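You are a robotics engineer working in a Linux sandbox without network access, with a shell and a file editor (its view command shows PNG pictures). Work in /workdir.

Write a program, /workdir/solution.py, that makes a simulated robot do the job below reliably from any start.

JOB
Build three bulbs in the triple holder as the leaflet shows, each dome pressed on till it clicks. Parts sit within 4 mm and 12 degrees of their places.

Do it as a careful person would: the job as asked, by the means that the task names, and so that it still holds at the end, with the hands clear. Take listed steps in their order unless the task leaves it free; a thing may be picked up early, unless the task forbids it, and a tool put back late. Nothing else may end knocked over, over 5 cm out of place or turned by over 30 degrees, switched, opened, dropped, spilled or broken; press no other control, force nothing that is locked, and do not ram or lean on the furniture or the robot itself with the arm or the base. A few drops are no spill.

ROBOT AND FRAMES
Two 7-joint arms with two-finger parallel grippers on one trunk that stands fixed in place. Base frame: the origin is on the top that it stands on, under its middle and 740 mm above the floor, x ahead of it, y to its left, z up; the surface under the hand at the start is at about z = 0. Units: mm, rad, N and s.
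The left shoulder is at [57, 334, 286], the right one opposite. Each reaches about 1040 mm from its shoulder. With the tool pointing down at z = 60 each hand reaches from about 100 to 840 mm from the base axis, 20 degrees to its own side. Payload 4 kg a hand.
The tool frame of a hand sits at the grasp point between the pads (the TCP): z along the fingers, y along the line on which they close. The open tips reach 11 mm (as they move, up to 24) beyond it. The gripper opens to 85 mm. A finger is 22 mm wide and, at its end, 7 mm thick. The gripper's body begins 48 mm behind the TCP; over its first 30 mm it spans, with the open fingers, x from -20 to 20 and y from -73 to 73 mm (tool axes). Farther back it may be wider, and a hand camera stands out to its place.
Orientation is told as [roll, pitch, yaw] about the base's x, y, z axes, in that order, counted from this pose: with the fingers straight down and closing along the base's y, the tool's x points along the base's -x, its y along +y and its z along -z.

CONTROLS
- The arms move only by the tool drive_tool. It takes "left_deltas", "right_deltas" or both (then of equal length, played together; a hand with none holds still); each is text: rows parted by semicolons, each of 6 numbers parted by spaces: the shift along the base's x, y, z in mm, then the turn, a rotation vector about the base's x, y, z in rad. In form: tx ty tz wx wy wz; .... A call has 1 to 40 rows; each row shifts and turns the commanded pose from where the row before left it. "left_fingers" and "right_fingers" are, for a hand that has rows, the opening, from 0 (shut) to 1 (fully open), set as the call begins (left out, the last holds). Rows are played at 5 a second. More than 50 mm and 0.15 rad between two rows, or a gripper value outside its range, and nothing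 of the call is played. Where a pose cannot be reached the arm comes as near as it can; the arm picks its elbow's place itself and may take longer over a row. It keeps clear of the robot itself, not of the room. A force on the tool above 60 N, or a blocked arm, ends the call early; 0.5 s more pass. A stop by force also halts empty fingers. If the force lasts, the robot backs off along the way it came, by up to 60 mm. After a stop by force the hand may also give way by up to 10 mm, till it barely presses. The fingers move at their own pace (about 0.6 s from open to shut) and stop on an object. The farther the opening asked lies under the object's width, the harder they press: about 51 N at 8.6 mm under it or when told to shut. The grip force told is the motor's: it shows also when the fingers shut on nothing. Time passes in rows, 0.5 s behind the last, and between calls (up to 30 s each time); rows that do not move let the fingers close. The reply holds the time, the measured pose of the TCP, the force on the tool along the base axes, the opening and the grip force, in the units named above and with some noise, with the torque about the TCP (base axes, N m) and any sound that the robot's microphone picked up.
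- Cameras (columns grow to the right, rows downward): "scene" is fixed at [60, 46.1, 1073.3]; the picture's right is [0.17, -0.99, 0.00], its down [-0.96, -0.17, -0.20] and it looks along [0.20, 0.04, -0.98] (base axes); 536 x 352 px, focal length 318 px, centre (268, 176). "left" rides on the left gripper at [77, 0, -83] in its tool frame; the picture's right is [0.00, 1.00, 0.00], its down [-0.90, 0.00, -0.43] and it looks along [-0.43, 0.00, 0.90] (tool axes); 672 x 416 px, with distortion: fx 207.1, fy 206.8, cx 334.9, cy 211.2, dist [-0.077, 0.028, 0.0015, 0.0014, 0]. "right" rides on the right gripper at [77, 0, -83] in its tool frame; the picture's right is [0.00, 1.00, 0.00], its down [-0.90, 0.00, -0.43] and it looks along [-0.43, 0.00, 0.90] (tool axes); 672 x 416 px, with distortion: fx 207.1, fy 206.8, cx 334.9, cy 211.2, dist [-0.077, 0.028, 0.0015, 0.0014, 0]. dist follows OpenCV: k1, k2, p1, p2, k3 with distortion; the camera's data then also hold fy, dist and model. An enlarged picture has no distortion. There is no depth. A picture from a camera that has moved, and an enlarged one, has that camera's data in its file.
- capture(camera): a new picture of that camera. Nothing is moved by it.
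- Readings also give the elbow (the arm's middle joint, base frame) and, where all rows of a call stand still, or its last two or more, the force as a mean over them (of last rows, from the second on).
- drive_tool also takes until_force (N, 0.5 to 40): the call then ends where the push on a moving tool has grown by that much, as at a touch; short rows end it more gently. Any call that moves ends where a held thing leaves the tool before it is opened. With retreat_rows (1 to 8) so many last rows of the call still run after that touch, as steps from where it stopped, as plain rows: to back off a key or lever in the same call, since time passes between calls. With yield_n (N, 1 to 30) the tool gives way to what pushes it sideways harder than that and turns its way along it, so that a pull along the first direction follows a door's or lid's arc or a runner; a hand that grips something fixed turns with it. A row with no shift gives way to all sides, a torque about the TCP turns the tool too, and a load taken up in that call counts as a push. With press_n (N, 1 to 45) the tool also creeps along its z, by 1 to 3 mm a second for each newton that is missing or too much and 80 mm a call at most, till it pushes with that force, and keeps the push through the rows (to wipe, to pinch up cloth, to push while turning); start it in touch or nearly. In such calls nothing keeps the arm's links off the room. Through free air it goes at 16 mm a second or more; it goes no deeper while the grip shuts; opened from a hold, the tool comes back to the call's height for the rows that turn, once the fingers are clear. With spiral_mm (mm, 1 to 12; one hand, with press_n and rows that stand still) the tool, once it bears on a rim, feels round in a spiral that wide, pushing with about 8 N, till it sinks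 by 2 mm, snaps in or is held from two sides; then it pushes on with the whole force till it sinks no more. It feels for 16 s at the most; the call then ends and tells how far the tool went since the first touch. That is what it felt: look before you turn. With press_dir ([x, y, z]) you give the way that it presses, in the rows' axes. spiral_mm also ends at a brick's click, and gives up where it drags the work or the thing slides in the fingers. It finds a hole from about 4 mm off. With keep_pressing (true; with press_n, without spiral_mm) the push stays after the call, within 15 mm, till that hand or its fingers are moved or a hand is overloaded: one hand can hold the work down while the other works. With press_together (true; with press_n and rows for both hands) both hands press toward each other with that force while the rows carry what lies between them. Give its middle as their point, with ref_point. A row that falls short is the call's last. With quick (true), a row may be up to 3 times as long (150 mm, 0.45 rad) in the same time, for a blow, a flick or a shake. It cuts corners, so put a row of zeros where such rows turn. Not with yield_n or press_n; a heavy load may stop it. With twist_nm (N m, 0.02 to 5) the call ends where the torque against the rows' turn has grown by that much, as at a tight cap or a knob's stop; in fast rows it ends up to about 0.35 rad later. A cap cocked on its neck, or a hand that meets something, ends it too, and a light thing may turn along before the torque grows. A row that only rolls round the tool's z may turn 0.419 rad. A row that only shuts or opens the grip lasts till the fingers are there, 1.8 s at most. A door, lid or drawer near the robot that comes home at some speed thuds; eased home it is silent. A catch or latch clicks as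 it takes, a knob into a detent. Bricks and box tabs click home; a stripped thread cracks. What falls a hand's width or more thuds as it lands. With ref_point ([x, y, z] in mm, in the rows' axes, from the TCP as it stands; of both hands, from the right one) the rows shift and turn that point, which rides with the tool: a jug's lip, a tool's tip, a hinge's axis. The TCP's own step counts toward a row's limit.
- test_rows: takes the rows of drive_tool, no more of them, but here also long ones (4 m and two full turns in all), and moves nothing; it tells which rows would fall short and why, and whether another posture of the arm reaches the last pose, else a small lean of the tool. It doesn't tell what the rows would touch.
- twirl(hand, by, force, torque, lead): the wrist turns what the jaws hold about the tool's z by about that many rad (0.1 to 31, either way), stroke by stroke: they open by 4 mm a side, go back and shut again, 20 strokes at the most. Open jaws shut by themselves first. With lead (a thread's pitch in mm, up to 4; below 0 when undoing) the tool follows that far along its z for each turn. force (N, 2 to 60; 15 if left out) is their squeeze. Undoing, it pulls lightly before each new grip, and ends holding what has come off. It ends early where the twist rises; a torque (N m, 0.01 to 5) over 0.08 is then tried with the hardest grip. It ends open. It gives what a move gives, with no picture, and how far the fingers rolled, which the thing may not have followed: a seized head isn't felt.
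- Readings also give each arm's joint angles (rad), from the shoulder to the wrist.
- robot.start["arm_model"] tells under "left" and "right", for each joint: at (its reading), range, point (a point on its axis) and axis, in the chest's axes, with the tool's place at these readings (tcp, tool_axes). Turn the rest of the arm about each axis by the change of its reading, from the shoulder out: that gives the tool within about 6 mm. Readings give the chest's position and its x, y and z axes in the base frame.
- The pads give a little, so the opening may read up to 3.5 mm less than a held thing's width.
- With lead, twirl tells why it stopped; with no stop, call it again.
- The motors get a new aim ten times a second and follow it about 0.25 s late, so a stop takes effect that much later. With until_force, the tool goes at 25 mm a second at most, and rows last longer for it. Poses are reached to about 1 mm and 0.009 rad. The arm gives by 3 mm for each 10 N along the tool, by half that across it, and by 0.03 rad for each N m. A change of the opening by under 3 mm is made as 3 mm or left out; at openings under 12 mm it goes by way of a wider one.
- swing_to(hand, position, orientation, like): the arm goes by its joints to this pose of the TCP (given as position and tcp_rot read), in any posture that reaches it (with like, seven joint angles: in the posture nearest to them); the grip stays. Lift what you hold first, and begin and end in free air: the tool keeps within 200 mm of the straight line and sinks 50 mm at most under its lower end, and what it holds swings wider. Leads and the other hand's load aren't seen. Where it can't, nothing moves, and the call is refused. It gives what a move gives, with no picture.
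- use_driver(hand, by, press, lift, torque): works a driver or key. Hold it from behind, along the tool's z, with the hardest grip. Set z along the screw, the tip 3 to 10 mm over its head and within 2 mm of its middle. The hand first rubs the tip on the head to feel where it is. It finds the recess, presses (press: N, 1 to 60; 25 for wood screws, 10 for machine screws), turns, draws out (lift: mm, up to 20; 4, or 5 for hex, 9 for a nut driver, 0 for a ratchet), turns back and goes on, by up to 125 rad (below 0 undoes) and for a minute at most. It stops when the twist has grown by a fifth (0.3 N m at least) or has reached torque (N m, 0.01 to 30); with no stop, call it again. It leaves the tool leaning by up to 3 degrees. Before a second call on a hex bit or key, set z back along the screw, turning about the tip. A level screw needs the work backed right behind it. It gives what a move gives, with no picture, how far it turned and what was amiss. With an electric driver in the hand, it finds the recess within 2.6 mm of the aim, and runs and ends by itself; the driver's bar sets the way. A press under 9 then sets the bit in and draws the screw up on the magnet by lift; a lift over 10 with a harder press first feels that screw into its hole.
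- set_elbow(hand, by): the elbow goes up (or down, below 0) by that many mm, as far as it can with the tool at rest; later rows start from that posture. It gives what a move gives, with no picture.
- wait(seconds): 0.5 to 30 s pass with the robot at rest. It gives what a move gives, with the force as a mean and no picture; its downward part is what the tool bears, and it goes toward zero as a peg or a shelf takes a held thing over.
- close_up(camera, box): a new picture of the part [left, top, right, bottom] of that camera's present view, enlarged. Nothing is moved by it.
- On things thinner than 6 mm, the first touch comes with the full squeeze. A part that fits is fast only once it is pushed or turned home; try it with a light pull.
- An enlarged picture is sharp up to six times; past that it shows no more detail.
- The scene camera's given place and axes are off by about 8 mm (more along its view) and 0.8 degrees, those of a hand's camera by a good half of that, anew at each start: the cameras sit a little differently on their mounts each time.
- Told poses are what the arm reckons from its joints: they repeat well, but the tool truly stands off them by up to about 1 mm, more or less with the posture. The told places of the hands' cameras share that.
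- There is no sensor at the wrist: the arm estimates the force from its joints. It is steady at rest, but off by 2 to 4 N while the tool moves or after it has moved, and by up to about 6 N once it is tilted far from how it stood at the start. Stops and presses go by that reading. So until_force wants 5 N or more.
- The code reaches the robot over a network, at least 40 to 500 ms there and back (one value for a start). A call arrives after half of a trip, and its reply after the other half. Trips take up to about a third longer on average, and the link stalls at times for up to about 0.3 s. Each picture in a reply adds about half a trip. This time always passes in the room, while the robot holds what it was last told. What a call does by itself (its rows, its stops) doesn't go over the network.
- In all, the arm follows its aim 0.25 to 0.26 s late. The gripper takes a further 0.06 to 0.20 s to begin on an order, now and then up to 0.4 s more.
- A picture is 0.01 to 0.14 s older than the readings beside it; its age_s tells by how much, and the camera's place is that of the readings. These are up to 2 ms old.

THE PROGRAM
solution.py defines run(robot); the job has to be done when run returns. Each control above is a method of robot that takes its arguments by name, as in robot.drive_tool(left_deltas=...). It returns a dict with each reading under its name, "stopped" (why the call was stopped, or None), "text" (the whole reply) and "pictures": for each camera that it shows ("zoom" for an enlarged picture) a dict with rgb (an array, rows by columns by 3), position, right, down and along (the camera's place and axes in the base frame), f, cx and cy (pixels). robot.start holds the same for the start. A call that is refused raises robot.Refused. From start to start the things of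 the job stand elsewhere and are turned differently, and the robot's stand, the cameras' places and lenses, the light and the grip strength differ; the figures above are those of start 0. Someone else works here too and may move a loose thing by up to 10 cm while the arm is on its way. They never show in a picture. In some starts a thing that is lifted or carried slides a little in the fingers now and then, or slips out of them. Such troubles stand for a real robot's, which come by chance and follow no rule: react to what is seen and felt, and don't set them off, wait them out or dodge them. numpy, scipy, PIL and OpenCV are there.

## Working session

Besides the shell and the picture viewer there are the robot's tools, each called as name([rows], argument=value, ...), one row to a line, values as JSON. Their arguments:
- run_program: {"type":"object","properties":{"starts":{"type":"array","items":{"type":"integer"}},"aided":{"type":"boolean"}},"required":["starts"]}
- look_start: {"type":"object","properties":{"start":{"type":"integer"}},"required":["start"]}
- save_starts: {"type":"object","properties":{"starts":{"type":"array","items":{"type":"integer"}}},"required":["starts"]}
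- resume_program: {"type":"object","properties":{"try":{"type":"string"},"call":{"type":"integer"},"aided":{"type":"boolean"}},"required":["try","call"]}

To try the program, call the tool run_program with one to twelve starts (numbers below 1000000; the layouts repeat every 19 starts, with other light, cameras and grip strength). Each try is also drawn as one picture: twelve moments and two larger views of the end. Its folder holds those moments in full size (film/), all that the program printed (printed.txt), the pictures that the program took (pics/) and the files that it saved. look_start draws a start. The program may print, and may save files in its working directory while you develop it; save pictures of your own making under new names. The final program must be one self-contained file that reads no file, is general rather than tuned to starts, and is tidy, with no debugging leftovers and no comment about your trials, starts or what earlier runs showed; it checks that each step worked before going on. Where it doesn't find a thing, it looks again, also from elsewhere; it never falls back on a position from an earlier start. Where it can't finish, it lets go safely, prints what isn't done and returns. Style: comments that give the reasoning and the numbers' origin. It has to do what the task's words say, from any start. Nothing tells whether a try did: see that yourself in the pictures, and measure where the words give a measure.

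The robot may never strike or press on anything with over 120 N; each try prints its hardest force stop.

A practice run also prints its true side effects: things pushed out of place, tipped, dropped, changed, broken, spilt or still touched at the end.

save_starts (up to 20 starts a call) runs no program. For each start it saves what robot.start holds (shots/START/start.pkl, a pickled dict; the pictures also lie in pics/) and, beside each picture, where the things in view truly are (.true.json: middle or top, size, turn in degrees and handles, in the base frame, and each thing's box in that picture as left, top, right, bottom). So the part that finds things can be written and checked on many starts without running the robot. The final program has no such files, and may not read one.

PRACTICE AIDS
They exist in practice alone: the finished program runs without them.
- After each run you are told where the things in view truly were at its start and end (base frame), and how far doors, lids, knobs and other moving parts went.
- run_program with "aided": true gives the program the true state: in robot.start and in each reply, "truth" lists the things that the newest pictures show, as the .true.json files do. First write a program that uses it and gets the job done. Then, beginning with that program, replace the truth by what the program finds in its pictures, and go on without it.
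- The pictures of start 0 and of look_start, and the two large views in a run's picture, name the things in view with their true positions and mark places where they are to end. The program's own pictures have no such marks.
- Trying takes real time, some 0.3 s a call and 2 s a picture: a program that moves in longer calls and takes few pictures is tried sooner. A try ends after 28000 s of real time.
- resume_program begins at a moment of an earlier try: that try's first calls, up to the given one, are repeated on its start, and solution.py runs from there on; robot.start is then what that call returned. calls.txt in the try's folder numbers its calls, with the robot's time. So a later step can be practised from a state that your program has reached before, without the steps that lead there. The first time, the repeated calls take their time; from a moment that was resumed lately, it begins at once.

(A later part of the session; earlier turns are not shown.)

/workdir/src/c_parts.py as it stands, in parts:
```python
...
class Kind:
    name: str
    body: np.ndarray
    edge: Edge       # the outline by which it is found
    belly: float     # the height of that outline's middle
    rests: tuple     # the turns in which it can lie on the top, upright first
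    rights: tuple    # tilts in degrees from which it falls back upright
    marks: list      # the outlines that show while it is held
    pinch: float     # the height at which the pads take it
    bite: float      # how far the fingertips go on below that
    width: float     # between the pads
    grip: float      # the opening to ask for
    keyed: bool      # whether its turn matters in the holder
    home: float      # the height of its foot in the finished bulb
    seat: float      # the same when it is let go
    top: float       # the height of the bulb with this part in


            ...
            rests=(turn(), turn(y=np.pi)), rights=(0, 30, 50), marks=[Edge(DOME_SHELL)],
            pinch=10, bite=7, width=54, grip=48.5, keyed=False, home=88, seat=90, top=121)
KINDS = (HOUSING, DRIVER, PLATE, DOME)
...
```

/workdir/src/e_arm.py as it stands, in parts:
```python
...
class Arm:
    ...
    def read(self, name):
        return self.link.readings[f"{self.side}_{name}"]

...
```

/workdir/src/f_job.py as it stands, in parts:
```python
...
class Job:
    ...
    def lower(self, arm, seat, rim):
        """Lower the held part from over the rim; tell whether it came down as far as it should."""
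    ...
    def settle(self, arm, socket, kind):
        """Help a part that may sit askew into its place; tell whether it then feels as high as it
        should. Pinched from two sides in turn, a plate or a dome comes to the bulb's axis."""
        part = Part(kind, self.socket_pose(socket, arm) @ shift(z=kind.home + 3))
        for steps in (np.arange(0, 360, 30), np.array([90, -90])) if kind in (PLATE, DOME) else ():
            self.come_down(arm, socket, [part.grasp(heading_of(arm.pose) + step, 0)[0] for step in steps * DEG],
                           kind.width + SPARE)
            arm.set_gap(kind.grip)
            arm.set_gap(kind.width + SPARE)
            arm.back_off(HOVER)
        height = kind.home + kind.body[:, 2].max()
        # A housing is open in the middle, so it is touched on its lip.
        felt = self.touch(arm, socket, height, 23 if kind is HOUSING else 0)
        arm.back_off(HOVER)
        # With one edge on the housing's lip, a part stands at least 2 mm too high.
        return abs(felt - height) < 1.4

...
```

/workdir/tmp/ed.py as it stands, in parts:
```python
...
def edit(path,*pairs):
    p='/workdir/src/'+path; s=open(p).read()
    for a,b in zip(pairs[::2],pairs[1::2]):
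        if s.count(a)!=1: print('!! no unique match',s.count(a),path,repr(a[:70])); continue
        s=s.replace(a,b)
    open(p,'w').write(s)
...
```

```bash
cd /workdir && cat src/e_arm.py
```

```text
# ---------------------------------------------------------------------------------------------
# The arms
# ---------------------------------------------------------------------------------------------

UPPER_ARM, FOREARM, WRIST_TO_TCP = 420.8, 314.4, 309.5
BALL = lathe((40, -45), (60, 0), (40, 45))[::4]  # holds a joint of the arm
HOME_HEIGHT = 410.0  # the fingers pass over the leaflet
ROUTE_HEIGHTS = (90, 130, 170, 210, 260, 320, 380, 430)
NEAR, WIDE = 3.0, 12.0  # the room to leave when going straight up or down, and when travelling
HOVER = 40.0  # the last stretch to a part: from here the fingertips clear its top


def rows_text(poses):
    return ";".join(" ".join(f"{value:.5f}" for value in np.r_[b[:3, 3] - a[:3, 3], turn_between(a, b)])
                    for a, b in zip(poses, poses[1:]))


class Link:
    """The robot, its two arms and their latest readings."""

    def __init__(self, robot, room):
        self.robot, self.readings = robot, robot.start
        self.sounds = []
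        self.arms = [Arm(side, self, room) for side in SHOULDERS]

    def other(self, arm):
        return next(other for other in self.arms if other is not arm)

    def call(self, control, **arguments):
        """Use a control that moves something, and keep its readings."""
        try:
            self.readings = getattr(self.robot, control)(**arguments)
        except self.robot.Refused as refusal:
            raise Trouble(f"{control} was refused: {refusal}") from refusal
        if self.readings.get("heard"):
            self.sounds.append(str(self.readings["heard"]))
        return self.readings

    def robot_pieces(self, viewer):
        """Convex pieces that hold as much of the robot as the viewer's camera may see."""
        pieces = [solid_points(solid) for solid in BASES + MAST[:2]]
        for arm in self.arms:
            joints = [arm.shoulder, np.array(self.readings[arm.side + "_elbow"])]
            if arm is not viewer:
                joints.append(apply(arm.pose, [0, 0, -WRIST_TO_TCP]))
                pieces.append(apply(arm.pose, hand_points(arm.gap)))
            pieces += [loft(a + BALL, b + BALL, 8) for a, b in zip(joints, joints[1:])]
        return pieces


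class Arm:
    """One arm with its hand and camera. It keeps its elbow up, over the line to its wrist."""

    def __init__(self, side, link, room):
        self.side, self.link, self.room = side, link, room
        self.shoulder = SHOULDERS[side]
        self.outward = 1 if side == "left" else -1
        self.lens = link.readings["pictures"][side]
        self.cast = colour_cast(self.lens)
        self.fix = np.zeros(6)   # the camera's shift and turn on its mount
        self.holder = None       # the holder's pose by this arm's own reckoning
        self.held = None         # the part in the hand, posed in the tool frame
        self.parked = False

    def read(self, name):
        return self.link.readings[f"{self.side}_{name}"]

    @property
    def pose(self):
        pose = shift(*self.read("position"))
        pose[:3, :3] = Rotation.from_euler("xyz", self.read("tcp_rot")).as_matrix() @ np.diag([-1, 1, -1])
        return pose

    @property
    def gap(self):
        return float(np.clip(self.read("finger_gap"), 0, FULL_GAP))

    @property
    def load(self):
        """Points on what the hand holds; a part that has slipped may stand out any way."""
        if self.held is None:
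            return None
        return self.held.points if self.held.gap else BALL + [0, 0, tip_reach(self.gap)]

    # -- kinematics --

    def joints(self, pose):
        """The joint angles for a pose with the elbow up, or None where the arm is too short."""
        wrist = apply(pose, [0, 0, -WRIST_TO_TCP]) - self.shoulder
        span, azimuth = np.linalg.norm(wrist), bearing(wrist)
        if not UPPER_ARM - FOREARM < span < UPPER_ARM + FOREARM:
            return None
        lift = np.arccos(wrist[2] / span) - np.arccos(
            (span ** 2 + UPPER_ARM ** 2 - FOREARM ** 2) / (2 * UPPER_ARM * span))
        elbow = np.arccos((span ** 2 - UPPER_ARM ** 2 - FOREARM ** 2) / (2 * UPPER_ARM * FOREARM))
        hand = (turn(z=azimuth) @ turn(y=lift + elbow)).T @ pose @ turn(z=np.pi)
        sign = self.outward
        return np.array([-sign * azimuth, lift, 0, elbow, sign * bearing(hand[:2, 2]),
                         np.arccos(np.clip(hand[2, 2], -1, 1)), sign * np.arctan2(hand[2, 1], -hand[2, 0])])

    def forearm(self, pose):
        """Points over the forearm's lower half, with the elbow up."""
        joints, wrist = self.joints(pose), apply(pose, [0, 0, -WRIST_TO_TCP])
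        if joints is None:
            return wrist[None]
        elbow = self.shoulder + apply(turn(z=-self.outward * joints[0]) @ turn(y=joints[1]), [0, 0, UPPER_ARM])
        return loft(wrist + BALL, (wrist + elbow) / 2 + BALL, 4)

    def coordinates(self, pose):
        """The wrist's bearing, the camera's heading counted from it, and the tool's tilt."""
        axis = np.cross([0, 0, -1], pose[:3, 2])
        tilt = axis * np.arctan2(np.linalg.norm(axis), -pose[2, 2]) / max(np.linalg.norm(axis), 1e-9)
        azimuth = bearing(apply(pose, [0, 0, -WRIST_TO_TCP]) - self.shoulder)
        return azimuth, wrap(bearing((turn(*tilt).T @ pose)[:2, 0]) - azimuth), tilt

    def twist(self, pose):
        """How far the last joint is from its middle; its stop is at 3.05."""
        return abs(self.coordinates(pose)[1])

    def can_reach(self, pose, margin=1.0):
        """Whether a pose is inside the arm's limits. A goal keeps the whole margin, so that the
        ways to and from it, which keep none, don't hang on a hair."""
        joints = self.joints(pose)
        if joints is None:
            return False
        # The joints' stops are at 3.05, the elbow's at 0.03 and 2.53, and the wrist's at 2.04.
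        # The robot keeps a hand about 150 mm from the other arm's base.
        limits = ((2.7 - abs(joints[0])) / 0.25, (joints[3] - 0.2) / 0.18, (2.525 - joints[3]) / 0.02,
                  (2.03 - joints[5]) / 0.08, (2.9 - self.twist(pose)) / 0.25,
                  (apart(apply(pose, [0, 0, -WRIST_TO_TCP]), self.shoulder) - 150) / 20,
                  (apart(pose[:3, 3], self.link.other(self).shoulder) - 142) / 8)
        return min(limits) > margin

    def serves(self, point):
        """Whether the hand can work at a point with its fingers straight down."""
        return self.can_reach(tool_pose(point + [0, 0, 20], bearing(point - self.shoulder)))

    def leg(self, start, end, count, arc=False):
        """Poses from start to end, straight or round the shoulder, never through the stop of
        the first or the last joint."""
        (azimuth0, twist0, tilt0), (azimuth1, twist1, tilt1) = map(self.coordinates, (start, end))
        a, b = start[:3, 3] - self.shoulder, end[:3, 3] - self.shoulder
        sweep = bearing(b) - bearing(a) if arc else 0.0
        b = apply(turn(z=-sweep), b)
        poses = []
        for t in np.linspace(0, 1, count + 1):
            point = self.shoulder + apply(turn(z=sweep * t), a + (b - a) * t)
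            heading = azimuth0 + twist0 + (azimuth1 - azimuth0 + twist1 - twist0) * t
            poses.append(shift(*point) @ turn(*(tilt0 + (tilt1 - tilt0) * t)) @ turn(z=heading) @ DOWN)
        return poses

    def row_count(self, start, end, arc=False, step=35.0):
        """Rows for a leg, inside the limits of 50 mm and 0.15 rad a row."""
        poses = self.leg(start, end, 6, arc)
        return max(int(np.ceil(6 * max(np.linalg.norm(b[:3, 3] - a[:3, 3]) / step,
                                       np.linalg.norm(turn_between(a, b)) / 0.125)))
                   for a, b in zip(poses, poses[1:])) or 1

    # -- planning --

    def clearance(self, poses, gap=None, load=None, without=None):
        """How near the hand, with its load, comes to anything in these poses."""
        points = hand_points(self.gap if gap is None else gap)
        if load is not None:
            points = np.vstack([points, load])
        other, others = self.link.other(self), []
        if other.parked:
            x, y, z = other.pose[:3, 3]
            others = [Solid(x, y, 0, 0, 0, 90, z + 360, z - 25)]
        clouds = [apply(pose, points) for pose in poses]
        # A leaning hand brings the forearm low.
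        clouds += [self.forearm(pose) for pose in poses[::3] if pose[2, 2] > -0.9]
        return self.room.clearance(np.vstack(clouds), without, others)

    def room_at(self, pose, gap, load=None, without=None):
        """The room that the hand has on the last stretch to a pose; below zero out of reach."""
        stretch = [pose @ shift(z=-back) for back in np.linspace(0, HOVER, 4)]
        if not (self.can_reach(stretch[0]) and self.can_reach(stretch[-1])):
            return -1.0
        return self.clearance(stretch, gap, load, without)

    def routes(self, start, end, gap=None, load=None):
        """Free ways between two poses, the lowest first: back along the tool, across, and in.
        A route is a list of legs (start, end, arc)."""
        def free(a, b, arc, room):
            poses = self.leg(a, b, 2 * self.row_count(a, b, arc), arc)
            return (all(self.can_reach(pose, 0) for pose in poses[2::2])
                    and self.clearance(poses, gap, load) >= room)

        def ladder(pose, room):
            """For each height, the nearest to it that the hand gets by backing out of a pose."""
            rungs = [pose]
            for height in heights:
                rise = max(height - pose[2, 3], 0)
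                ways = (pose @ shift(z=-rise / max(-pose[2, 2], 0.7)), shift(z=rise) @ pose)
                rungs.append(next((way for way in ways if rise and free(pose, way, False, room)), rungs[-1]))
                yield rungs[-1]

        def crossings(a, b, detour):
            if not detour:
                return [[(a, b, False)], [(a, b, True)]]
            # The hand can turn and lean in the open, ahead of its own base.
            hub = self.rest_pose(-25 * DEG, 340)
            c, d = (shift(*hub[:2, 3] - pose[:2, 3]) @ pose for pose in (a, b))
            return [legs for arc in (False, True) for legs in (
                [(a, c, arc), (c, b, arc)], [(a, d, arc), (d, b, arc)], [(a, c, arc), (c, d, False), (d, b, arc)])]

        # A pose that is hemmed in may be left, as long as the hand comes no nearer to anything.
        least = min(NEAR, self.clearance([start], gap, load) - 0.5)
        heights = [0] + [height for height in ROUTE_HEIGHTS if height > min(start[2, 3], end[2, 3])]
        for room, detour in ((WIDE, False), (WIDE, True), (least, False), (least, True)):
            for height, a, b in zip(heights, ladder(start, least), ladder(end, NEAR)):
                if room < WIDE and max(height, min(start[2, 3], end[2, 3])) < 170:
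                    continue
                for across in crossings(a, b, detour):
                    if all(free(*leg, room) for leg in across):
                        legs = [(start, a, False)] + across + [(b, end, False)]
                        yield [leg for leg in legs if not np.allclose(leg[0], leg[1], atol=1e-4)]

    def test(self, legs):
        """Whether the robot finds all of these legs in reach, without meeting itself."""
        poses = [self.pose]
        for a, b, arc in legs:
            poses += self.leg(a, b, int(np.ceil(self.row_count(a, b, arc) / 5)), arc)[1:]
        try:
            reply = self.link.robot.test_rows(**{self.side + "_deltas": rows_text(poses[:41])})
        except self.link.robot.Refused:
            return False
        return "every row is in reach" in reply["text"]

    # -- moving --

    def drive(self, poses, gap=None, **options):
        """Play poses as rows; a stop is a trouble unless a touch was asked for."""
        if gap is not None:
            options[self.side + "_fingers"] = float(np.clip(gap / FULL_GAP, 0, 1))
        self.parked = False
        for first in range(0, len(poses) - 1, 40):
            reply = self.link.call("drive_tool", **options,
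                                   **{self.side + "_deltas": rows_text(poses[first:first + 41])})
            # Between a housing's facets and its corners the gap differs by 1.6 mm.
            if self.held and self.held.gap and (
                    "left the tool" in (reply["stopped"] or "") or abs(self.gap - self.held.gap) > 2.1):
                self.held.gap = None
                raise Trouble(f"a {self.held.kind.name} slipped")
            if reply["stopped"]:
                if "until_force" in options or "press_n" in options:
                    break
                raise Trouble(f"the {self.side} arm was stopped: {reply['stopped']}")
        return reply

    def move(self, end, arc=False, step=35.0, within=4.0, gap=None):
        """Go to a pose by one leg. Rows count from the measured pose, so that a rest left by
        friction or by a press is made up in the next round."""
        for _ in range(4):
            start = self.pose
            self.drive(self.leg(start, end, self.row_count(start, end, arc, step), arc), gap)
            miss = np.linalg.norm(self.pose[:3, 3] - end[:3, 3])
            askew = np.linalg.norm(turn_between(self.pose, end))
            if miss < within and askew < within / 100 + 0.003:
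                return
        if miss > 4 or askew > 0.04:
            raise Trouble(f"the {self.side} arm fell {miss:.0f} mm short")

    def feel(self, end, force, step=3.0):
        """Go slowly toward a pose till the push grows by `force`; tell whether it did."""
        start = self.pose
        reply = self.drive(self.leg(start, end, self.row_count(start, end, step=step)), until_force=force)
        return bool(reply["stopped"])

    def sink(self, end):
        """Come down on a pose in three stages. The joints stick by up to a millimetre; each stage
        makes up for what the last one left, without turning them back."""
        height = self.pose[2, 3] - end[2, 3]
        for rest in (min(height / 2, 8), min(height / 4, 4), 0):
            start, stop = self.pose, shift(z=rest) @ end
            self.drive(self.leg(start, stop, self.row_count(start, stop, step=8)))

    def back_off(self, distance):
        self.move(self.pose @ shift(z=-distance), step=10)

    def swing(self, pose):
        """Go to a pose by the joints, into the posture with the elbow up."""
        angles = Rotation.from_matrix(pose[:3, :3] @ np.diag([-1, 1, -1])).as_euler("xyz")
        self.link.call("swing_to", hand=self.side, position=pose[:3, 3].tolist(),
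                       orientation=angles.tolist(), like=self.joints(pose).tolist())

    def straighten(self):
        """Rows let the elbow drift down sideways, toward the walls, and with the upper arm
        upright they wind the first and the third joint up against each other. Undo that."""
        if not self.can_reach(self.pose, 0):
            return
        wound = abs(self.read("joint angles")[2])
        sag = self.shoulder[2] + UPPER_ARM * np.cos(self.joints(self.pose)[1]) - self.read("elbow")[2]
        # Swung on the spot, the hand strays by up to 40 mm times the square of that angle.
        if wound > 0.8 and self.clearance([self.pose], load=self.load) > min(WIDE + 40 * wound ** 2, 100):
            self.swing(self.pose)
        elif sag > 18 and wound < 1.4:
            self.link.call("set_elbow", hand=self.side, by=float(sag))

    def follow(self, legs):
        for start, end, arc in legs:
            stops = self.leg(start, end, -(-self.row_count(start, end, arc) // 12), arc)
            for stop in stops[1:]:
                self.move(stop, arc)
                if self.pose[2, 3] > 100:
                    self.straighten()

    def route_to(self, end, then=()):
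        """A free route from here that the robot can play, along with the legs after it."""
        for legs in itertools.islice(self.routes(self.pose, end, load=self.load), 4):
            if not legs + list(then) or self.test(legs + list(then)):
                return legs
        return None

    def go(self, end, then=()):
        """Go to a pose if there is a free route to it and on from it; tell whether there was."""
        legs = self.route_to(end, then)
        if legs is not None:
            self.follow(legs)
        return legs is not None

    def set_gap(self, gap):
        self.drive([self.pose] * 4, gap)

    def let_go(self, gap):
        self.held = None
        self.set_gap(gap)

    def rest_pose(self, outward=-10 * DEG, radius=400.0):
        """A pose high over the bench, turned to the arm's own side by `outward`."""
        azimuth = self.outward * outward
        x, y, _ = self.shoulder + apply(turn(z=azimuth), [radius, 0, 0])
        return tool_pose([x, y, HOME_HEIGHT], azimuth)

    def park(self):
        """Stand aside, as far out as the walls allow."""
        poses = (self.rest_pose(outward, 310) for outward in np.arange(60, -16, -15) * DEG)
        self.parked = self.parked or any(self.go(pose) for pose in poses
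                                         if self.clearance([pose], load=self.load) > 25)
        if not self.parked:
            raise Trouble(f"no free way for the {self.side} arm")

    # -- looking --

    def capture(self):
        return View(self.link.robot.capture(camera=self.side)["pictures"][self.side], self)

    def close_up(self, points):
        """An enlarged picture that holds these points."""
        x, y, z = (apply(np.linalg.inv(self.pose), points) - CAMERA).T
        # The camera is turned 25.5 degrees toward the fingers.
        depth, down = np.maximum(0.9026 * z - 0.4305 * x, 1), -0.9026 * x - 0.4305 * z
        flat = np.c_[y / depth, down / depth].clip(-2, 2)
        r2 = (flat ** 2).sum(1, keepdims=True)
        k1, k2 = self.lens["dist"][:2]
        uv = flat * (1 + k1 * r2 + k2 * r2 ** 2) * self.lens["f"] + [self.lens["cx"], self.lens["cy"]]
        size = np.array(self.lens["rgb"].shape[1::-1])
        # Past six times a picture shows no more; the margin allows for the camera's errors.
        half = size / 2 * np.clip(((np.ptp(uv, axis=0) + 24) / size).max(), 1 / 6, 1)
        middle = np.clip((uv.min(0) + uv.max(0)) / 2, half, size - half)
        box = [int(value) for value in np.r_[middle - half, middle + half]]
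        return View(self.link.robot.close_up(camera=self.side, box=box)["pictures"]["zoom"], self)

    def view_poses(self, point, height):
        """Poses from which the camera sees a point, each with a cost: the best look straight
        down from about `height` above it."""
        here = self.pose
        headings = np.arange(12) * 30 * DEG
        for heading, slant, rise in itertools.product(headings, (0, 0.2, 0.45, 0.7), (0, 70, 150, 250)):
            above = height + rise
            eye = point + apply(turn(z=heading), [slant * above, 0, above])
            pose = tool_pose(eye, heading) @ shift(*-CAMERA)
            if self.can_reach(pose):
                swing = abs(self.coordinates(pose)[1] - self.coordinates(here)[1])
                yield (4 * slant + rise / 150 + 0.12 * swing + 0.1 * self.twist(pose) ** 2
                       + apart(pose[:3, 3], self.shoulder) / 1500), pose

    def sees(self, pose, point, without=None):
        """Whether the hand is free in this pose and nothing stands in the camera's way."""
        sight = loft(np.atleast_2d(point), np.atleast_2d(apply(pose, CAMERA)), 30)[5:]
        return (self.clearance([pose], load=self.load) > WIDE
                and (self.room.leaflet is None or distance_to(self.room.solids(without), sight) > 12))
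```

```bash
cd /workdir && cat src/a_geom.py src/b_view.py src/d_room.py; cat dev/dbg.py
```

```text
"""Build three LED bulbs in the triple holder, in the leaflet's order.

The hand cameras map the bench and are calibrated on the holder. Then the three housings,
the three drivers, the three diode plates and the three domes go in, one by one: look at the
part, take it, measure it in the hand together with its seat, lower it till it touches, let
go and look at the result. Each dome is pressed on its crown till the click is heard.

Units are mm, rad and N. A pose is a 4 x 4 matrix in the base frame unless stated otherwise.
"""
import itertools
from collections import Counter, namedtuple
from dataclasses import dataclass
from functools import cached_property

import cv2
import numpy as np
from scipy.ndimage import gaussian_filter1d, map_coordinates
from scipy.spatial.transform import Rotation

DEG = np.pi / 180


class Trouble(Exception):
    """A step did not go as planned; the job looks again and tries anew."""


# ---------------------------------------------------------------------------------------------
# Geometry
# ---------------------------------------------------------------------------------------------

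def shift(x=0.0, y=0.0, z=0.0):
    pose = np.eye(4)
    pose[:3, 3] = x, y, z
    return pose


def turn(x=0.0, y=0.0, z=0.0):
    """The pose that turns by a rotation vector."""
    pose = np.eye(4)
    pose[:3, :3] = cv2.Rodrigues(np.array([x, y, z], float))[0]
    return pose


def turn_between(start, end):
    """The rotation vector, in base axes, that takes one pose's axes to the other's."""
    return Rotation.from_matrix(end[:3, :3] @ start[:3, :3].T).as_rotvec()


def apply(pose, points):
    return np.asarray(points, float) @ pose[:3, :3].T + pose[:3, 3]


def wrap(angle, period=2 * np.pi):
    return (angle + period / 2) % period - period / 2


def bearing(vector):
    return np.arctan2(vector[1], vector[0])


def apart(a, b):
    """The distance between two points as seen from above."""
    return np.hypot(a[0] - b[0], a[1] - b[1])


def ring(radius, z, count=32):
    angles = np.arange(count) * 2 * np.pi / count
    return np.c_[radius * np.cos(angles), radius * np.sin(angles), np.full(count, float(z))]


def lathe(*profile):
    """The points of a round body, from (radius, z) pairs."""
    return np.vstack([ring(radius, z) for radius, z in profile])


def frame(x0, x1, y0, y1, z):
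    """The corners of a level rectangle and the middles of its sides."""
    x, y = (x0 + x1) / 2, (y0 + y1) / 2
    return np.c_[[x0, x, x1, x1, x1, x, x0, x0], [y0, y0, y0, y, y1, y1, y1, y], np.full(8, z)]


def block(half_x, half_y, *heights):
    return np.vstack([frame(-half_x, half_x, -half_y, half_y, float(z)) for z in heights])


def loft(first, last, count):
    """Loops of points, evenly spaced from one loop to another."""
    return np.vstack([first + (last - first) * t for t in np.linspace(0, 1, count)])


# ---------------------------------------------------------------------------------------------
# The hand
# ---------------------------------------------------------------------------------------------

FULL_GAP = 85.0
CAMERA = np.array([77.0, 0.0, -83.0])   # in the tool frame
DOWN = np.diag([1.0, -1.0, -1.0, 1.0])  # fingers down, camera toward the base's x


def tool_pose(point, heading, lean=0.0):
    """The tool at a point, its camera toward `heading`, its body leaning from the camera."""
    return shift(*point) @ turn(z=heading) @ turn(y=-lean) @ DOWN


def tip_reach(gap):
    """How far the fingertips stand beyond the TCP: they swing on links of 57 mm."""
    return np.sqrt(57.15 ** 2 - (gap / 2 - 5.35) ** 2) - 32.4


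def finger_pieces(gap):
    """The fingers and the palm as convex pieces, in the tool frame."""
    tip, pad = tip_reach(gap), gap / 2
    # A finger is 22 x 7 at its end, 14 thick from 7 behind it, and 38 long; its links then
    # spread out to the knuckles.
    end, back, root = (frame(-11, 11, pad, pad + thick, tip - behind)
                       for thick, behind in ((7, 0), (14, 7), (15, 38)))
    finger = np.vstack([end, loft(back, root, 4)])
    links = loft(frame(-14, 14, pad, pad + 26, tip - 40), frame(-20, 20, 10, 76, -75), 4)
    links = np.vstack([links, frame(-20, 20, 10, 76, -105)])
    palm = loft(frame(-25, 25, -35, 35, -48), frame(-38, 38, -38, 38, -110), 4)
    return [finger, links, finger * [1, -1, 1], links * [1, -1, 1], palm]


def hand_points(gap):
    """Points all over the hand, its camera and the wrist, in the tool frame."""
    wrist = loft(ring(47, -115, 12), ring(47, -355, 12), 9)
    camera = loft(frame(55, 104, -24, 24, -62), frame(40, 104, -24, 24, -125), 4)
    housing = loft(frame(30, 80, -48, 48, -150), frame(30, 80, -48, 48, -195), 2)
    return np.vstack(finger_pieces(gap) + [wrist, camera, housing])


# ---------------------------------------------------------------------------------------------
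# Pictures
# ---------------------------------------------------------------------------------------------

TABLE_HUE = np.array([0.36, -0.11])  # log(G/R) and log(R/B) of the green top in neutral light


def hues(rgb):
    """log(G/R) and log(R/B): unlike brightness they stay put in the hand's shadow."""
    logs = np.log(rgb + 5)
    return np.stack([logs[..., 1] - logs[..., 0], logs[..., 0] - logs[..., 2]], -1)


def colour_cast(picture):
    """A camera's colour cast, from how it shows the green top."""
    rgb = cv2.GaussianBlur(picture["rgb"].astype(np.float32), (0, 0), 1)
    hue = hues(rgb)
    green = (hue[..., 0] > 0.22) & (rgb[..., 1] > 50)
    return np.median(hue[green], 0) - TABLE_HUE if green.sum() > 2000 else np.zeros(2)


def ramp(value, low, high):
    return np.clip((value - low) / (high - low), 0, 1)


def sample(field, uv):
    return map_coordinates(field, [uv[..., 1], uv[..., 0]], order=1, mode="nearest")


class View:
    """A picture of a hand camera, with its colours sorted and the robot masked out."""

    def __init__(self, picture, arm):
        self.picture, self.arm, self.tool = picture, arm, arm.pose
        self.rgb = picture["rgb"].astype(np.float32)
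        smooth = cv2.GaussianBlur(self.rgb, (0, 0), 0.7)
        hue = hues(smooth) - arm.cast
        green, warm = hue[..., 0], hue[..., 1]
        self.light = smooth.mean(-1)
        # Each ramp lies midway between two materials, as (green, warm): white (0, 0.05),
        # top (0.36, -0.11), wood (-0.25, 0.6), yellow (-0.15, 1.4), red (-1.0, 1.2).
        self.green = ramp(green, 0.10, 0.26) * ramp(self.light, 12, 24)
        self.wood = ramp(warm, 0.25, 0.45) * ramp(-green, 0.05, 0.15)
        self.white = (ramp(green, 0.28, 0.08) * ramp(warm, 0.5, 0.2) * ramp(-green, 0.25, 0.1)
                      * ramp(self.light, 25, 55))
        # Wood in deep shadow is as warm as yellow is, so the darker a pixel, the more it must show.
        self.yellow = ramp(green + warm - 9 / (self.light + 1), 0.3, 0.65) * ramp(green, 0.3, 0.15)
        self.red = ramp(-green, 0.2, 0.6)
        # Bright for wood, dark for the top and the sockets, and linear, so edges stay in place.
        self.ruddy = (self.rgb[..., 0] - 0.6 * self.rgb[..., 1]) / 40
        self.fingers = self.cover([apply(self.tool, piece) for piece in finger_pieces(arm.gap)], grow=2)
        self.robot = self.fingers | self.cover(arm.link.robot_pieces(arm), grow=2)

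    @cached_property
    def cheeks(self):
        """The yellow, filled in over the grey core that parts a driver's two cheeks."""
        middle = self.hit(np.array(self.light.shape[::-1]) / 2, 30)
        width = max(int(9 * self.scale(middle)) | 1, 3)
        joined = cv2.morphologyEx((self.yellow > 0.3).astype(np.uint8), cv2.MORPH_CLOSE, np.ones((width, width)))
        filled = np.zeros(joined.shape, np.float32)
        for contour in cv2.findContours(joined, cv2.RETR_EXTERNAL, cv2.CHAIN_APPROX_SIMPLE)[0]:
            left, top, across, down = cv2.boundingRect(contour)
            if max(across, down) < 4 * width:
                peak = self.yellow[top:top + down, left:left + across].max()
                cv2.fillConvexPoly(filled, cv2.convexHull(contour), float(peak))
        return filled

    def camera(self, fix=None):
        """The camera's place and axes; `fix` is its shift and turn on the mount."""
        fix = self.arm.fix if fix is None else fix
        axes = np.array([self.picture[name] for name in ("right", "down", "along")])
        return self.picture["position"] + fix[:3] @ axes, turn(*fix[3:6])[:3, :3] @ axes

    def depth(self, points):
        place, axes = self.camera()
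        return (np.asarray(points, float) - place) @ axes[2]

    def scale(self, point):
        """Pixels to the millimetre at a point."""
        return self.picture["f"] / max(self.depth(point), 20)

    def pixels(self, points, fix=None):
        picture = self.picture
        place, axes = self.camera(fix)
        local = (np.asarray(points, float) - place) @ axes.T
        # Points beside or behind the lens are kept far outside the picture, on their side.
        depth = np.maximum(local[..., 2], np.hypot(local[..., 0], local[..., 1]) / 3 + 1e-6)
        x, y = local[..., 0] / depth, local[..., 1] / depth
        if "dist" in picture:
            k1, k2, p1, p2, _ = picture["dist"]
            r2 = x * x + y * y
            gain = 1 + k1 * r2 + k2 * r2 * r2
            x, y = (x * gain + 2 * p1 * x * y + p2 * (r2 + 2 * x * x),
                    y * gain + 2 * p2 * x * y + p1 * (r2 + 2 * y * y))
        # The centre is counted from the picture's corner, array indices from a pixel's middle.
        return np.stack([picture["f"] * x + picture["cx"] - 0.5,
                         picture.get("fy", picture["f"]) * y + picture["cy"] - 0.5], -1)

    def hit(self, uv, z):
        """Where the ray through a pixel meets the level z."""
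        picture = self.picture
        lens = np.array([[picture["f"], 0, picture["cx"] - 0.5],
                         [0, picture.get("fy", picture["f"]), picture["cy"] - 0.5], [0, 0, 1]])
        flat = cv2.undistortPoints(np.array([[uv]], float), lens,
                                   np.asarray(picture.get("dist", np.zeros(5)), float))[0, 0]
        place, axes = self.camera()
        ray = np.r_[flat, 1] @ axes
        return place + ray * (z - place[2]) / min(ray[2], -1e-3)

    def steepness(self, points):
        """The cosine of the angle between the sight line to a point and the vertical."""
        sight = self.camera()[0] - np.asarray(points, float)
        return sight[..., 2] / np.linalg.norm(sight, axis=-1)

    def cover(self, pieces, grow=0):
        """The mask of the pixels that these convex pieces take up."""
        mask = np.zeros(self.light.shape, np.uint8)
        for piece in pieces:
            front = piece[self.depth(piece) > 5]
            if len(front) > 2:
                cv2.fillConvexPoly(mask, cv2.convexHull(self.pixels(front).round().astype(np.int32)), 1)
        return cv2.dilate(mask, np.ones((2 * grow + 1,) * 2, np.uint8)) > 0

    def shows(self, uv, hidden=None):
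        """Which of these pixels lie in the picture and are not masked."""
        height, width = self.light.shape
        u, v = uv[..., 0].round().astype(int), uv[..., 1].round().astype(int)
        within = (u > 1) & (u < width - 2) & (v > 1) & (v < height - 2)
        hidden = self.robot if hidden is None else hidden
        return within & ~hidden[v.clip(0, height - 1), u.clip(0, width - 1)]


# ---------------------------------------------------------------------------------------------
# The room
# ---------------------------------------------------------------------------------------------

# An upright obstacle: a rectangle of half sizes (a, b) with a rounded margin, from bottom to
# top. Its half size b shrinks by `taper` for each mm of height.
Solid = namedtuple("Solid", "x y yaw a b margin top bottom taper", defaults=(0.0, 0.0))

SHOULDERS = {"left": np.array([60.0, 330.0, 285.6]), "right": np.array([60.0, -330.0, 285.6])}
BASES = [Solid(x, y, 0, 0, 0, 50, 340) for x, y, _ in SHOULDERS.values()]
# The scene camera's mast: its foot, the bracket on it, and the pole that leans back from there.
MAST = [Solid(0, 0, 0, 0, 0, 48, 200), Solid(-20, 0, 0, 70, 22, 4, 220, 60),
        Solid(-100, 0, 0, 50, 0, 30, 900, 100)]
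# The leaflet is folded like a roof; the boards are given as half length, half width, height.
LEAFLET = (210.0, 96.5, 265.0)
HOLDER = (134.65, 39.7, 18.0)
SPARE_BOARDS = ((120.0, 35.0, 22.0), (95.0, 28.0, 18.0))
PITCH = 90.0  # between the holder's sockets


def solid_points(solid):
    """Points whose hull holds a solid."""
    loops = [block(solid.a, solid.b - solid.taper * z, z)[::2, None] + ring(solid.margin, 0, 12)
             for z in np.linspace(solid.bottom, solid.top, 5)]
    return apply(shift(solid.x, solid.y) @ turn(z=solid.yaw), np.vstack(loops).reshape(-1, 3))


def holder_edges():
    """The outlines of the holder's top and of its three sockets, in its own frame."""
    board = block(*HOLDER)
    flanges, collars = ([lathe(*profile) + [x, 0, 0] for x in (-PITCH, 0, PITCH)]
                        for profile in (((23.9, 18), (23.9, 22)), ((17.6, 22), (17.6, 44))))
    sockets = [[Edge(flange, "ruddy", -1, [collar], board), Edge(collar, "ruddy", -1, [flange], board)]
               for flange, collar in zip(flanges, collars)]
    return Edge(board, "ruddy", 1, flanges + collars), sockets


def distance_to(solids, points):
    """The least distance from any of the points to any of the solids; below zero inside."""
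    least = np.inf
    for solid in solids:
        near = points[points[:, 2] < solid.top + 40]
        if not len(near):
            continue
        x, y, z = near[:, 0] - solid.x, near[:, 1] - solid.y, near[:, 2]
        cos, sin = np.cos(solid.yaw), np.sin(solid.yaw)
        u = np.abs(x * cos + y * sin) - solid.a
        v = np.abs(y * cos - x * sin) - solid.b + solid.taper * np.minimum(z, solid.top)
        level = np.hypot(u.clip(0), v.clip(0)) + np.minimum(np.maximum(u, v), 0) - solid.margin
        upright = np.maximum(z - solid.top, solid.bottom - z if solid.bottom else -np.inf)
        distance = np.hypot(level.clip(0), upright.clip(0)) + np.minimum(np.maximum(level, upright), 0)
        least = min(least, distance.min())
    return least


class Room:
    """What is known of the bench: its green top, the walls, the leaflet, boards and parts."""

    CELL = 4.0
    GRID = np.stack(np.meshgrid(np.arange(-300, 1100, CELL), np.arange(-1100, 900, CELL),
                                indexing="ij"), -1)
    # The bench stands in a corner: wherever its top ends ahead or to the right, a wall may rise.
    WALLWARD = np.array([[np.cos(a), np.sin(a)] for a in np.arange(-110, 56, 2.5) * DEG])

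    def __init__(self):
        self.green = np.zeros(self.GRID.shape[:2], bool)
        self.outline = None      # of the top, a convex polygon
        self.leaflet = None
        self.boards = []
        self.parts = []          # the loose parts
        self.built = [0.0] * 3   # the height of what stands in each socket
        self.holder = None

    def level(self, z):
        return np.dstack([self.GRID, np.full(self.GRID.shape[:2], z)])

    def add_floor(self, view):
        """Note where a picture shows the bare top."""
        points = self.level(0.0)
        uv = view.pixels(points)
        green = view.shows(uv) & (sample(view.green, uv) > 0.7) & (view.steepness(points) > 0.35)
        self.green |= cv2.morphologyEx(green.astype(np.uint8), cv2.MORPH_OPEN, np.ones((3, 3))) > 0
        # Green patches elsewhere in the room are small beside the top.
        _, labels, stats, _ = cv2.connectedComponentsWithStats(self.green.astype(np.uint8))
        large = 1 + np.flatnonzero(stats[1:, cv2.CC_STAT_AREA] * self.CELL ** 2 > 150 ** 2)
        if len(large):
            self.outline = cv2.convexHull(self.GRID[np.isin(labels, large)].astype(np.float32))

    def inset(self, point):
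        """How far a point lies inside the edge of the top."""
        return cv2.pointPolygonTest(self.outline, (float(point[0]), float(point[1])), True)

    def is_bare(self, point, radius):
        near = np.hypot(*(self.GRID - point[:2]).T).T < radius
        return self.green[near].all()

    def best_rectangle(self, field, pattern, reach):
        """The place, yaw and score at which `pattern(u, v)` matches a map best."""
        steps = np.arange(-round(reach / self.CELL), round(reach / self.CELL) + 1) * self.CELL
        x, y = np.meshgrid(steps, steps, indexing="ij")

        def match(yaw):
            weights = pattern(x * np.cos(yaw) + y * np.sin(yaw), y * np.cos(yaw) - x * np.sin(yaw))
            score = cv2.filter2D(field.astype(np.float32), -1, weights.astype(np.float32),
                                 borderType=cv2.BORDER_CONSTANT)
            cell = np.unravel_index(score.argmax(), score.shape)
            return float(score[cell]), *self.GRID[cell], yaw

        rough = max(match(yaw) for yaw in np.arange(-180, 180, 4) * DEG)
        return max(match(rough[3] + step) for step in np.arange(-3, 3.1, 1) * DEG)

    def find_leaflet(self):
        """The leaflet stands where the top was never seen, with the top showing before it."""
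        on_top = cv2.fillConvexPoly(np.zeros(self.green.shape, np.uint8), np.round(
            (self.outline[:, 0] - self.GRID[0, 0]) / self.CELL)[:, ::-1].astype(np.int32), 1)
        width, depth, height = LEAFLET

        def pattern(u, v):
            front = v + depth
            under = (abs(u) < width) & (front > 0) & (front < 50)
            behind = (abs(u) < width - 40) & (front > 50) & (v < depth)
            before = (abs(u) < width + 30) & (front > -30) & (front < 50) & ~under
            return (under / under.sum() + behind / behind.sum() - before / before.sum()) / 3

        score, x, y, yaw = self.best_rectangle(on_top * (1 - 2.0 * self.green), pattern, 270)
        if score > 0.7:
            self.leaflet = Solid(x, y, yaw, width, depth, 5, height + 5, 0, depth / (height + 5))
        return self.leaflet is not None

    def find_boards(self, views):
        """Find the holder and the two spare boards on a map of where the pictures show wood."""
        points = self.level(HOLDER[2] + 1)
        wood, weight = np.zeros(self.green.shape), np.full(self.green.shape, 1e-3)
        for view in views:
            uv = view.pixels(points)
            hidden = view.robot | view.cover([solid_points(self.leaflet)], grow=2) | (view.white > 0.7)
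            share = view.shows(uv, hidden) * view.steepness(points).clip(0) ** 6
            wood += share * sample(view.wood * ramp(view.ruddy, 0.7, 1.4), uv)
            weight += share
        wood /= weight
        self.boards = []
        for size in (HOLDER,) + SPARE_BOARDS:
            def pattern(u, v):
                board = (abs(u) < size[0]) & (abs(v) < size[1])
                around = (abs(u) < size[0] + 16) & (abs(v) < size[1] + 16) & ~board
                if size is not HOLDER:
                    return board / board.sum() - around / around.sum()
                sockets = board & (np.hypot(wrap(u, PITCH), v) < 22)
                board &= ~sockets
                return board / board.sum() - around / around.sum() - 0.7 * sockets / sockets.sum()

            score, x, y, yaw = self.best_rectangle(wood, pattern, 165)
            if score > 0.35:
                self.boards.append(Solid(x, y, yaw, size[0], size[1], 2, size[2]))
                local = apply(turn(z=-yaw), points - [x, y, 0])
                wood[(abs(local[..., 0]) < size[0] + 10) & (abs(local[..., 1]) < size[1] + 10)] = 0
                if size is HOLDER:
                    self.holder = shift(x, y) @ turn(z=yaw)
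            elif size is HOLDER:
                return False
        return True

    def ground(self, point):
        """The height of what a thing at this place rests on."""
        probe = np.array([[point[0], point[1], 0.0]])
        return max([board.top for board in self.boards if distance_to([board], probe) < -4], default=0.0)

    def socket_solids(self):
        places = [apply(self.holder, [(index - 1) * PITCH, 0, 0]) for index in range(3)]
        # An empty socket is 44 high on a flange of radius 24; a bulb has a radius of 27.
        return [Solid(x, y, 0, 0, 0, 28 if top else 24, top or 44.0)
                for (x, y, _), top in zip(places, self.built)]

    def fixture_pieces(self):
        """Convex pieces over what could be taken for a loose part and is none."""
        return [solid_points(solid) for solid in [self.leaflet] + self.socket_solids()]

    def note_parts(self, views):
        """Bring the list of loose parts up to date with these pictures."""
        found = [part for view in views for part in scan(view, self)]
        kept = [part for part in self.parts if not any(part.gone_from(view) for view in views)]
        self.parts = []
        for part in sorted(found + kept, key=lambda part: -part.trust * (0.8 if part in kept else 1)):
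            # Two sightings this near are of one part: the better one counts.
            twins = [other for other in self.parts if apart(part.middle, other.middle)
                     < (20 if DRIVER in (part.kind, other.kind) else 36)]
            if twins:
                twins[0].tries = max(twins[0].tries, part.tries)
            else:
                self.parts.append(part)

    def parts_of(self, kind):
        """The loose parts of a kind, the surest first."""
        return [part for part in self.parts if part.kind is kind]

    def solids(self, without=None):
        """All obstacles but one: `without` is a part or a socket's number."""
        fixed = BASES + MAST + self.boards
        if self.leaflet is None:
            # Till the leaflet is found, it could stand anywhere.
            return fixed + [Solid(0, 0, 0, 2000, 2000, 0, LEAFLET[2] + 20)]
        sockets = self.socket_solids() if self.holder is not None else []
        return (fixed + [self.leaflet] + [solid for index, solid in enumerate(sockets) if index != without]
                + [part.solid() for part in self.parts if part is not without])

    def room_around(self, point):
        """How far a place on the top is from anything on it, and from its edge."""
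        return min(distance_to(self.solids(), point[None] + [0, 0, 5]), self.inset(point))

    def clearance(self, points, without=None, others=()):
        """How near these points come to anything in the room."""
        # The walls are known to about 20 mm, from pictures that show their foot at a slant.
        walls = (self.outline[:, 0] @ self.WALLWARD.T).max(0) - 20
        # Things stand on the top and fingers come close to it, so it counts as a little lower.
        return min((walls - points[:, :2] @ self.WALLWARD.T).min(), points[:, 2].min() + 4,
                   distance_to(self.solids(without) + list(others), points))




# ======== dev hooks ========
import pickle,time,functools,traceback
np.set_printoptions(precision=2,suppress=True,linewidth=200)
_S=dict(n=0,job=None,depth=0,t0=time.time())
def log(*a):
    j=_S['job']; t=j.link.readings['clock'] if j else 0
    open("log.txt","a").write(f"{t:7.1f} "+"  "*_S['depth']+" ".join(map(str,a))+"\n")
_print=print
def print(*a):
    log('PRINT',*a); _print(f"{_S['job'].link.readings['clock']:.0f}",*a)
def _d(x):
    if isinstance(x,Part): return f"<{x.kind.name} {x.middle.round(1)} yaw {np.degrees(bearing(x.pose[:2,0])):.0f} zz {x.pose[2,2]:.2f} s{x.score:.2f} t{x.trust:.2f} o{int(x.oriented)}>"
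    if isinstance(x,Pick): return f'Pick({x.arm.side} h{x.heading/DEG:.0f} l{x.held.lean/DEG:.0f} w{x.width:.1f})'
    if isinstance(x,Kind): return x.name
    if isinstance(x,Arm): return x.side
    if isinstance(x,View): return f"V{getattr(x,'n','?')}"
    if isinstance(x,np.ndarray):
        if x.shape==(4,4): return f"P{x[:3,3].round(2)}h{np.degrees(bearing(x[:2,0])):.1f}z{x[:3,2].round(3).tolist()}"
        return str(x.round(3).tolist()) if x.size<12 else f'arr{x.shape}'
    if isinstance(x,(list,tuple)): return '('+', '.join(_d(y) for y in x[:14])+')'
    if isinstance(x,(float,np.floating)): return f'{x:.2f}'
    if callable(x): return 'fn'
    return str(x)
def _wrap(f,name,skip=0,after=None):
    @functools.wraps(f)
    def g(*a,**k):
        log(name,*[_d(x) for x in a[skip:]]); _S['depth']+=1; t=time.process_time()
        try:
            r=f(*a,**k)
            if r is not None or after: log('->',_d(r),after(*a) if after else '',f'cpu{time.process_time()-t:.1f}')
            return r
        except Trouble as e:
            log('!!',e); raise
        finally: _S['depth']-=1
    return g
for _n in 'calibrate search inspect next_pair fetch take set_down find_seat insert lower press touch settle shed finish recover face'.split():
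    if hasattr(Job,_n): setattr(Job,_n,_wrap(getattr(Job,_n),_n,1,{'calibrate':lambda j,a:f'{a.fix[:3]} {np.degrees(a.fix[3:])} {_d(a.holder)}'}.get(_n)))
measure_held=_wrap(measure_held,'measure_held'); is_home=_wrap(is_home,'is_home'); turn_to_pocket=_wrap(turn_to_pocket,'pocket')
Room.note_parts=_wrap(Room.note_parts,'note_parts',1,lambda r,v:'\n'+'\n'.join(' '*20+_d(p) for p in r.parts if len(v)>1 or not getattr(p,'_seen',0) and not setattr(p,'_seen',1)))
_vi=View.__init__
def _vinit(self,picture,arm):
    _vi(self,picture,arm); self.n=_S['n']; _S['n']+=1
    pic={k:v for k,v in picture.items() if k!='rgb'}; pic['png']=cv2.imencode('.png',picture['rgb'][...,::-1])[1]
    r=arm.room
    pickle.dump(dict(picture=pic,side=arm.side,readings={k:v for k,v in arm.link.readings.items() if k not in('pictures','truth')},fix=arm.fix,cast=arm.cast,
        held=arm.held and (arm.held.kind.name,arm.held.pose),holder=arm.holder,
        room=dict(outline=r.outline,leaflet=r.leaflet and tuple(r.leaflet),boards=[tuple(b) for b in r.boards],holder=r.holder,built=list(r.built),parts=[(p.kind.name,p.pose) for p in r.parts])),open(f'v{self.n:03d}.pkl','wb'))
    log(f'V{self.n}',arm.side,'f',round(picture['f']))
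View.__init__=_vinit
_call=Link.call
def _lcall(self,control,**k):
    r=_call(self,control,**k); _S['calls']=_S.get('calls',0)+1
    side=k.get('hand') or ('left' if 'left_deltas' in k else 'right')
    log('.',control[:5],side[0],len(k.get(side+'_deltas','').split(';')),{a.replace(side+'_',''):round(b,2) for a,b in k.items() if isinstance(b,(int,float))} or '',r[side+'_position'],'F',r[side+'_ft_force'],'g',r[side+'_finger_gap'],'q3',r[side+'_joint angles'][2],'ez',round(r[side+'_elbow'][2]),r['stopped'] or '',r.get('heard') or '','REACH' if 'out of reach' in r['text'] else '')
    return r
Link.call=_lcall
_test=Arm.test
def _atest(self,legs):
    ok=_test(self,legs)
    if not ok: log('test failed',self.side,_d(legs[-1][1]))
    return ok
Arm.test=_atest
_ji=Job.__init__
def _jinit(self,robot):
    _ji(self,robot); _S['job']=self
Job.__init__=_jinit
_run=run
def run(robot):
    try: _run(robot)
    except Exception:
        log(traceback.format_exc()); raise
    finally: _print('filled',_S['job'].filled,'views',_S['n'],'calls',_S.get('calls'),'cpu',round(time.process_time()),'wall',round(time.time()-_S['t0']))
```

```bash
cd /workdir && ls runs | tail -30; grep -h -A0 "settle\|touch " runs/02[0-3]_*/log.txt | head -20; for r in runs/023_start20 runs/023_start26 runs/023_start30; do grep -A14 " touch " $r/log.txt | grep -- "->" ; done; cat tmp/ed.py; cat tmp/sum.py
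```

```text
014_start18
015_start0
016_start0
017_start0
017_start3
017_start6
018_start27
018_start34
018_start36
019_start0
020_start46
020_start53
020_start55
021_start53
022_start21
022_start23
022_start24
022_start53
023_start20
023_start26
023_start28
023_start29
023_start30
023_start31
023_start32
023_start33
023_start35
023_start37
024_start29
025_start29
  695.2     touch right 0 121
--
  745.2     touch left 1 121
--
  804.6     touch right 2 121
--
  791.0     touch right 2 121
--
  844.2     touch right 0 121
--
  915.3     touch left 1 121
--
  523.9     touch right 1 121
--
  582.8     touch left 0 121
--
  626.2     touch left 2 121
--
  593.9     touch right 0 121
--
  584.5       -> 121.00  cpu0.0
  588.4   -> (<dome [ 201.6 -117.9   11. ] yaw 0 zz 1.00 s0.74 t0.44 o1>, 0)  cpu0.0
  631.9       -> 121.10  cpu0.0
  637.8   -> (<dome [489.7  57.4  11. ] yaw 0 zz 1.00 s0.90 t1.12 o1>, 2)  cpu0.0
  685.5       -> 120.40  cpu0.0
  349.9       -> 87.10  cpu0.0
  351.7     -> True  cpu0.0
  351.7   -> (<driver [ 316.4 -429.1   32. ] yaw 0 zz 1.00 s0.60 t0.39 o1>, 0)  cpu0.0
  560.6       -> 120.90  cpu0.0
  569.3   -> (<dome [346.8  66.   11. ] yaw -0 zz 1.00 s0.80 t0.46 o1>, 0)  cpu0.0
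  613.4       -> 120.90  cpu0.0
  620.2   -> (<dome [387.6 392.3  11. ] yaw 0 zz 1.00 s0.55 t0.33 o1>, 2)  cpu0.0
  664.2       -> 121.10  cpu0.0
  575.2       -> 120.30  cpu0.0
  579.3   -> (<dome [243.7 524.2  11. ] yaw 0 zz 1.00 s0.38 t0.22 o1>, 2)  cpu0.0
  621.5       -> 120.50  cpu0.0
  627.5   -> (<dome [533.6 353.7  11. ] yaw 0 zz 1.00 s0.68 t0.43 o1>, 0)  cpu0.0
  672.1       -> 120.20  cpu0.0
import sys
def edit(path,*pairs):
    p='/workdir/src/'+path; s=open(p).read()
    for a,b in zip(pairs[::2],pairs[1::2]):
        if s.count(a)!=1: print('!! no unique match',s.count(a),path,repr(a[:70])); continue
        s=s.replace(a,b)
    open(p,'w').write(s)
def replace_def(path,name,new):
    """replace a def (function or method) by name, up to the next line at the same or lower indent"""
    p='/workdir/src/'+path; L=open(p).read().split('\n')
    i=[k for k,l in enumerate(L) if l.strip().startswith(f'def {name}(')]
    assert len(i)==1,(name,i); i=i[0]; ind=len(L[i])-len(L[i].lstrip()); j=i+1
    while j<len(L) and (not L[j].strip() or len(L[j])-len(L[j].lstrip())>ind): j+=1
    while not L[j-1].strip(): j-=1
    L[i:j]=new.strip('\n').split('\n') if new.strip() else []
    open(p,'w').write('\n'.join(L))
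# sum.py RUN... : one-line-per-event summary of a run + contact sheet of the is_home views
exec(open('/workdir/tmp/off.py').read())
import re
rows=[]
for run in sys.argv[1:]:
  for R in sorted(glob.glob(f'/workdir/runs/{run}*')):
    name=os.path.basename(R); L=open(R+'/log.txt').read().split('\n'); out=[]; ims=[]
    for i,l in enumerate(L):
        t=l[:8].strip().split('.')[0]
        m=re.search(r'take <(\w+).* zz (\S+).*Pick\((\w)\w+ h(-?\d+) l(-?\d+) w(\S+)\)',l)
        if m: out.append(f"\n {t} {m[1][:2]}"+(f" LYING{m[2]}" if m[2]!='1.00' else '')+f" {m[3]}"+(f" l{m[5]}" if m[5]!='0' else ''))
        m=re.search(r'measure_held V(\d+) <\D+ \[(.*?)\]',l)
        if m:
            m2=re.search(r'P\[(.*?)\]h\S+z\[(.*?)\], (\S+)\)',L[i+1]); b=np.array(m2[1].split(),float); z=np.array(m2[2].split(','),float)
            out.append(f"held{b.round(1).tolist()} s{m2[3]}")
        m=re.search(r'lower \w+ P\[(.*?)\]',l)
        if m:
            z=float(m[1].split()[2]); f=[x for x in L[i:i+8] if 'until_force' in x]
            if f: p=re.search(r'\} \[(.*?)\]',f[0])[1].split(','); out.append(f"dz{float(p[2])-z:+.1f}")
        if re.search(r'^\s*\S+\s+(set_down|settle|search|recover|shed)',l): out.append(l.split()[1].upper())
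        m=re.search(r'is_home V(\d+) (\w+)',l)
        if m:
            ok='True' in L[i+1]; out.append('ok' if ok else f'NOTHOME(V{m[1]})'); v=V(name,int(m[1])); im=bgr(v)[58:358,186:486]; cv2.putText(im,m[1],(3,30),0,1,(0,255,255),2); ims.append(im)
        m=re.search(r"'press_n': (\d+)",l)
        if m: out.append(f"p{m[1]}"+('*' if 'snap' in l else ''))
        if 'PRINT' in l: out.append('['+l.split('PRINT')[1].strip().replace('Trying again: ','')+']')
        if re.search(r'thud|crack',l): out.append('THUD')
        if 'snap' in l and 'press_n' not in l: out.append('snap')
    s=' '.join(out)
    print(name, s if os.environ.get('FULL') else ' |'.join(x for x in s.split('\n') if re.search(r'[A-Z]{3}|\[[a-z]',x)))
    rows+= (ims+[np.zeros((300,300,3),np.uint8)]*14)[:14]
tile(rows,14,sc=0.45)
```

```bash
cd /workdir && python - <<'E'
exec(open('tmp/ed.py').read())
edit('c_parts.py',
"    home: float      # the height of its foot in the finished bulb","    home: float      # the height of its foot when it rests in the bulb",
"keyed=False, home=88, seat=90, top=121)","keyed=False, home=88.5, seat=90, top=121)")
edit('f_job.py',
"""        # With one edge on the housing's lip, a part stands at least 2 mm too high.
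        return abs(felt - height) < 1.4""",
"""        # With one edge on the housing's lip, a part stands at least 2 mm too high; with nothing
        # there, the fingers end 4.5 mm lower.
        return -3 < felt - height < 1.4""")
E
./build.sh; cp -r src tmp/src_026
```

```text
(no output)
```

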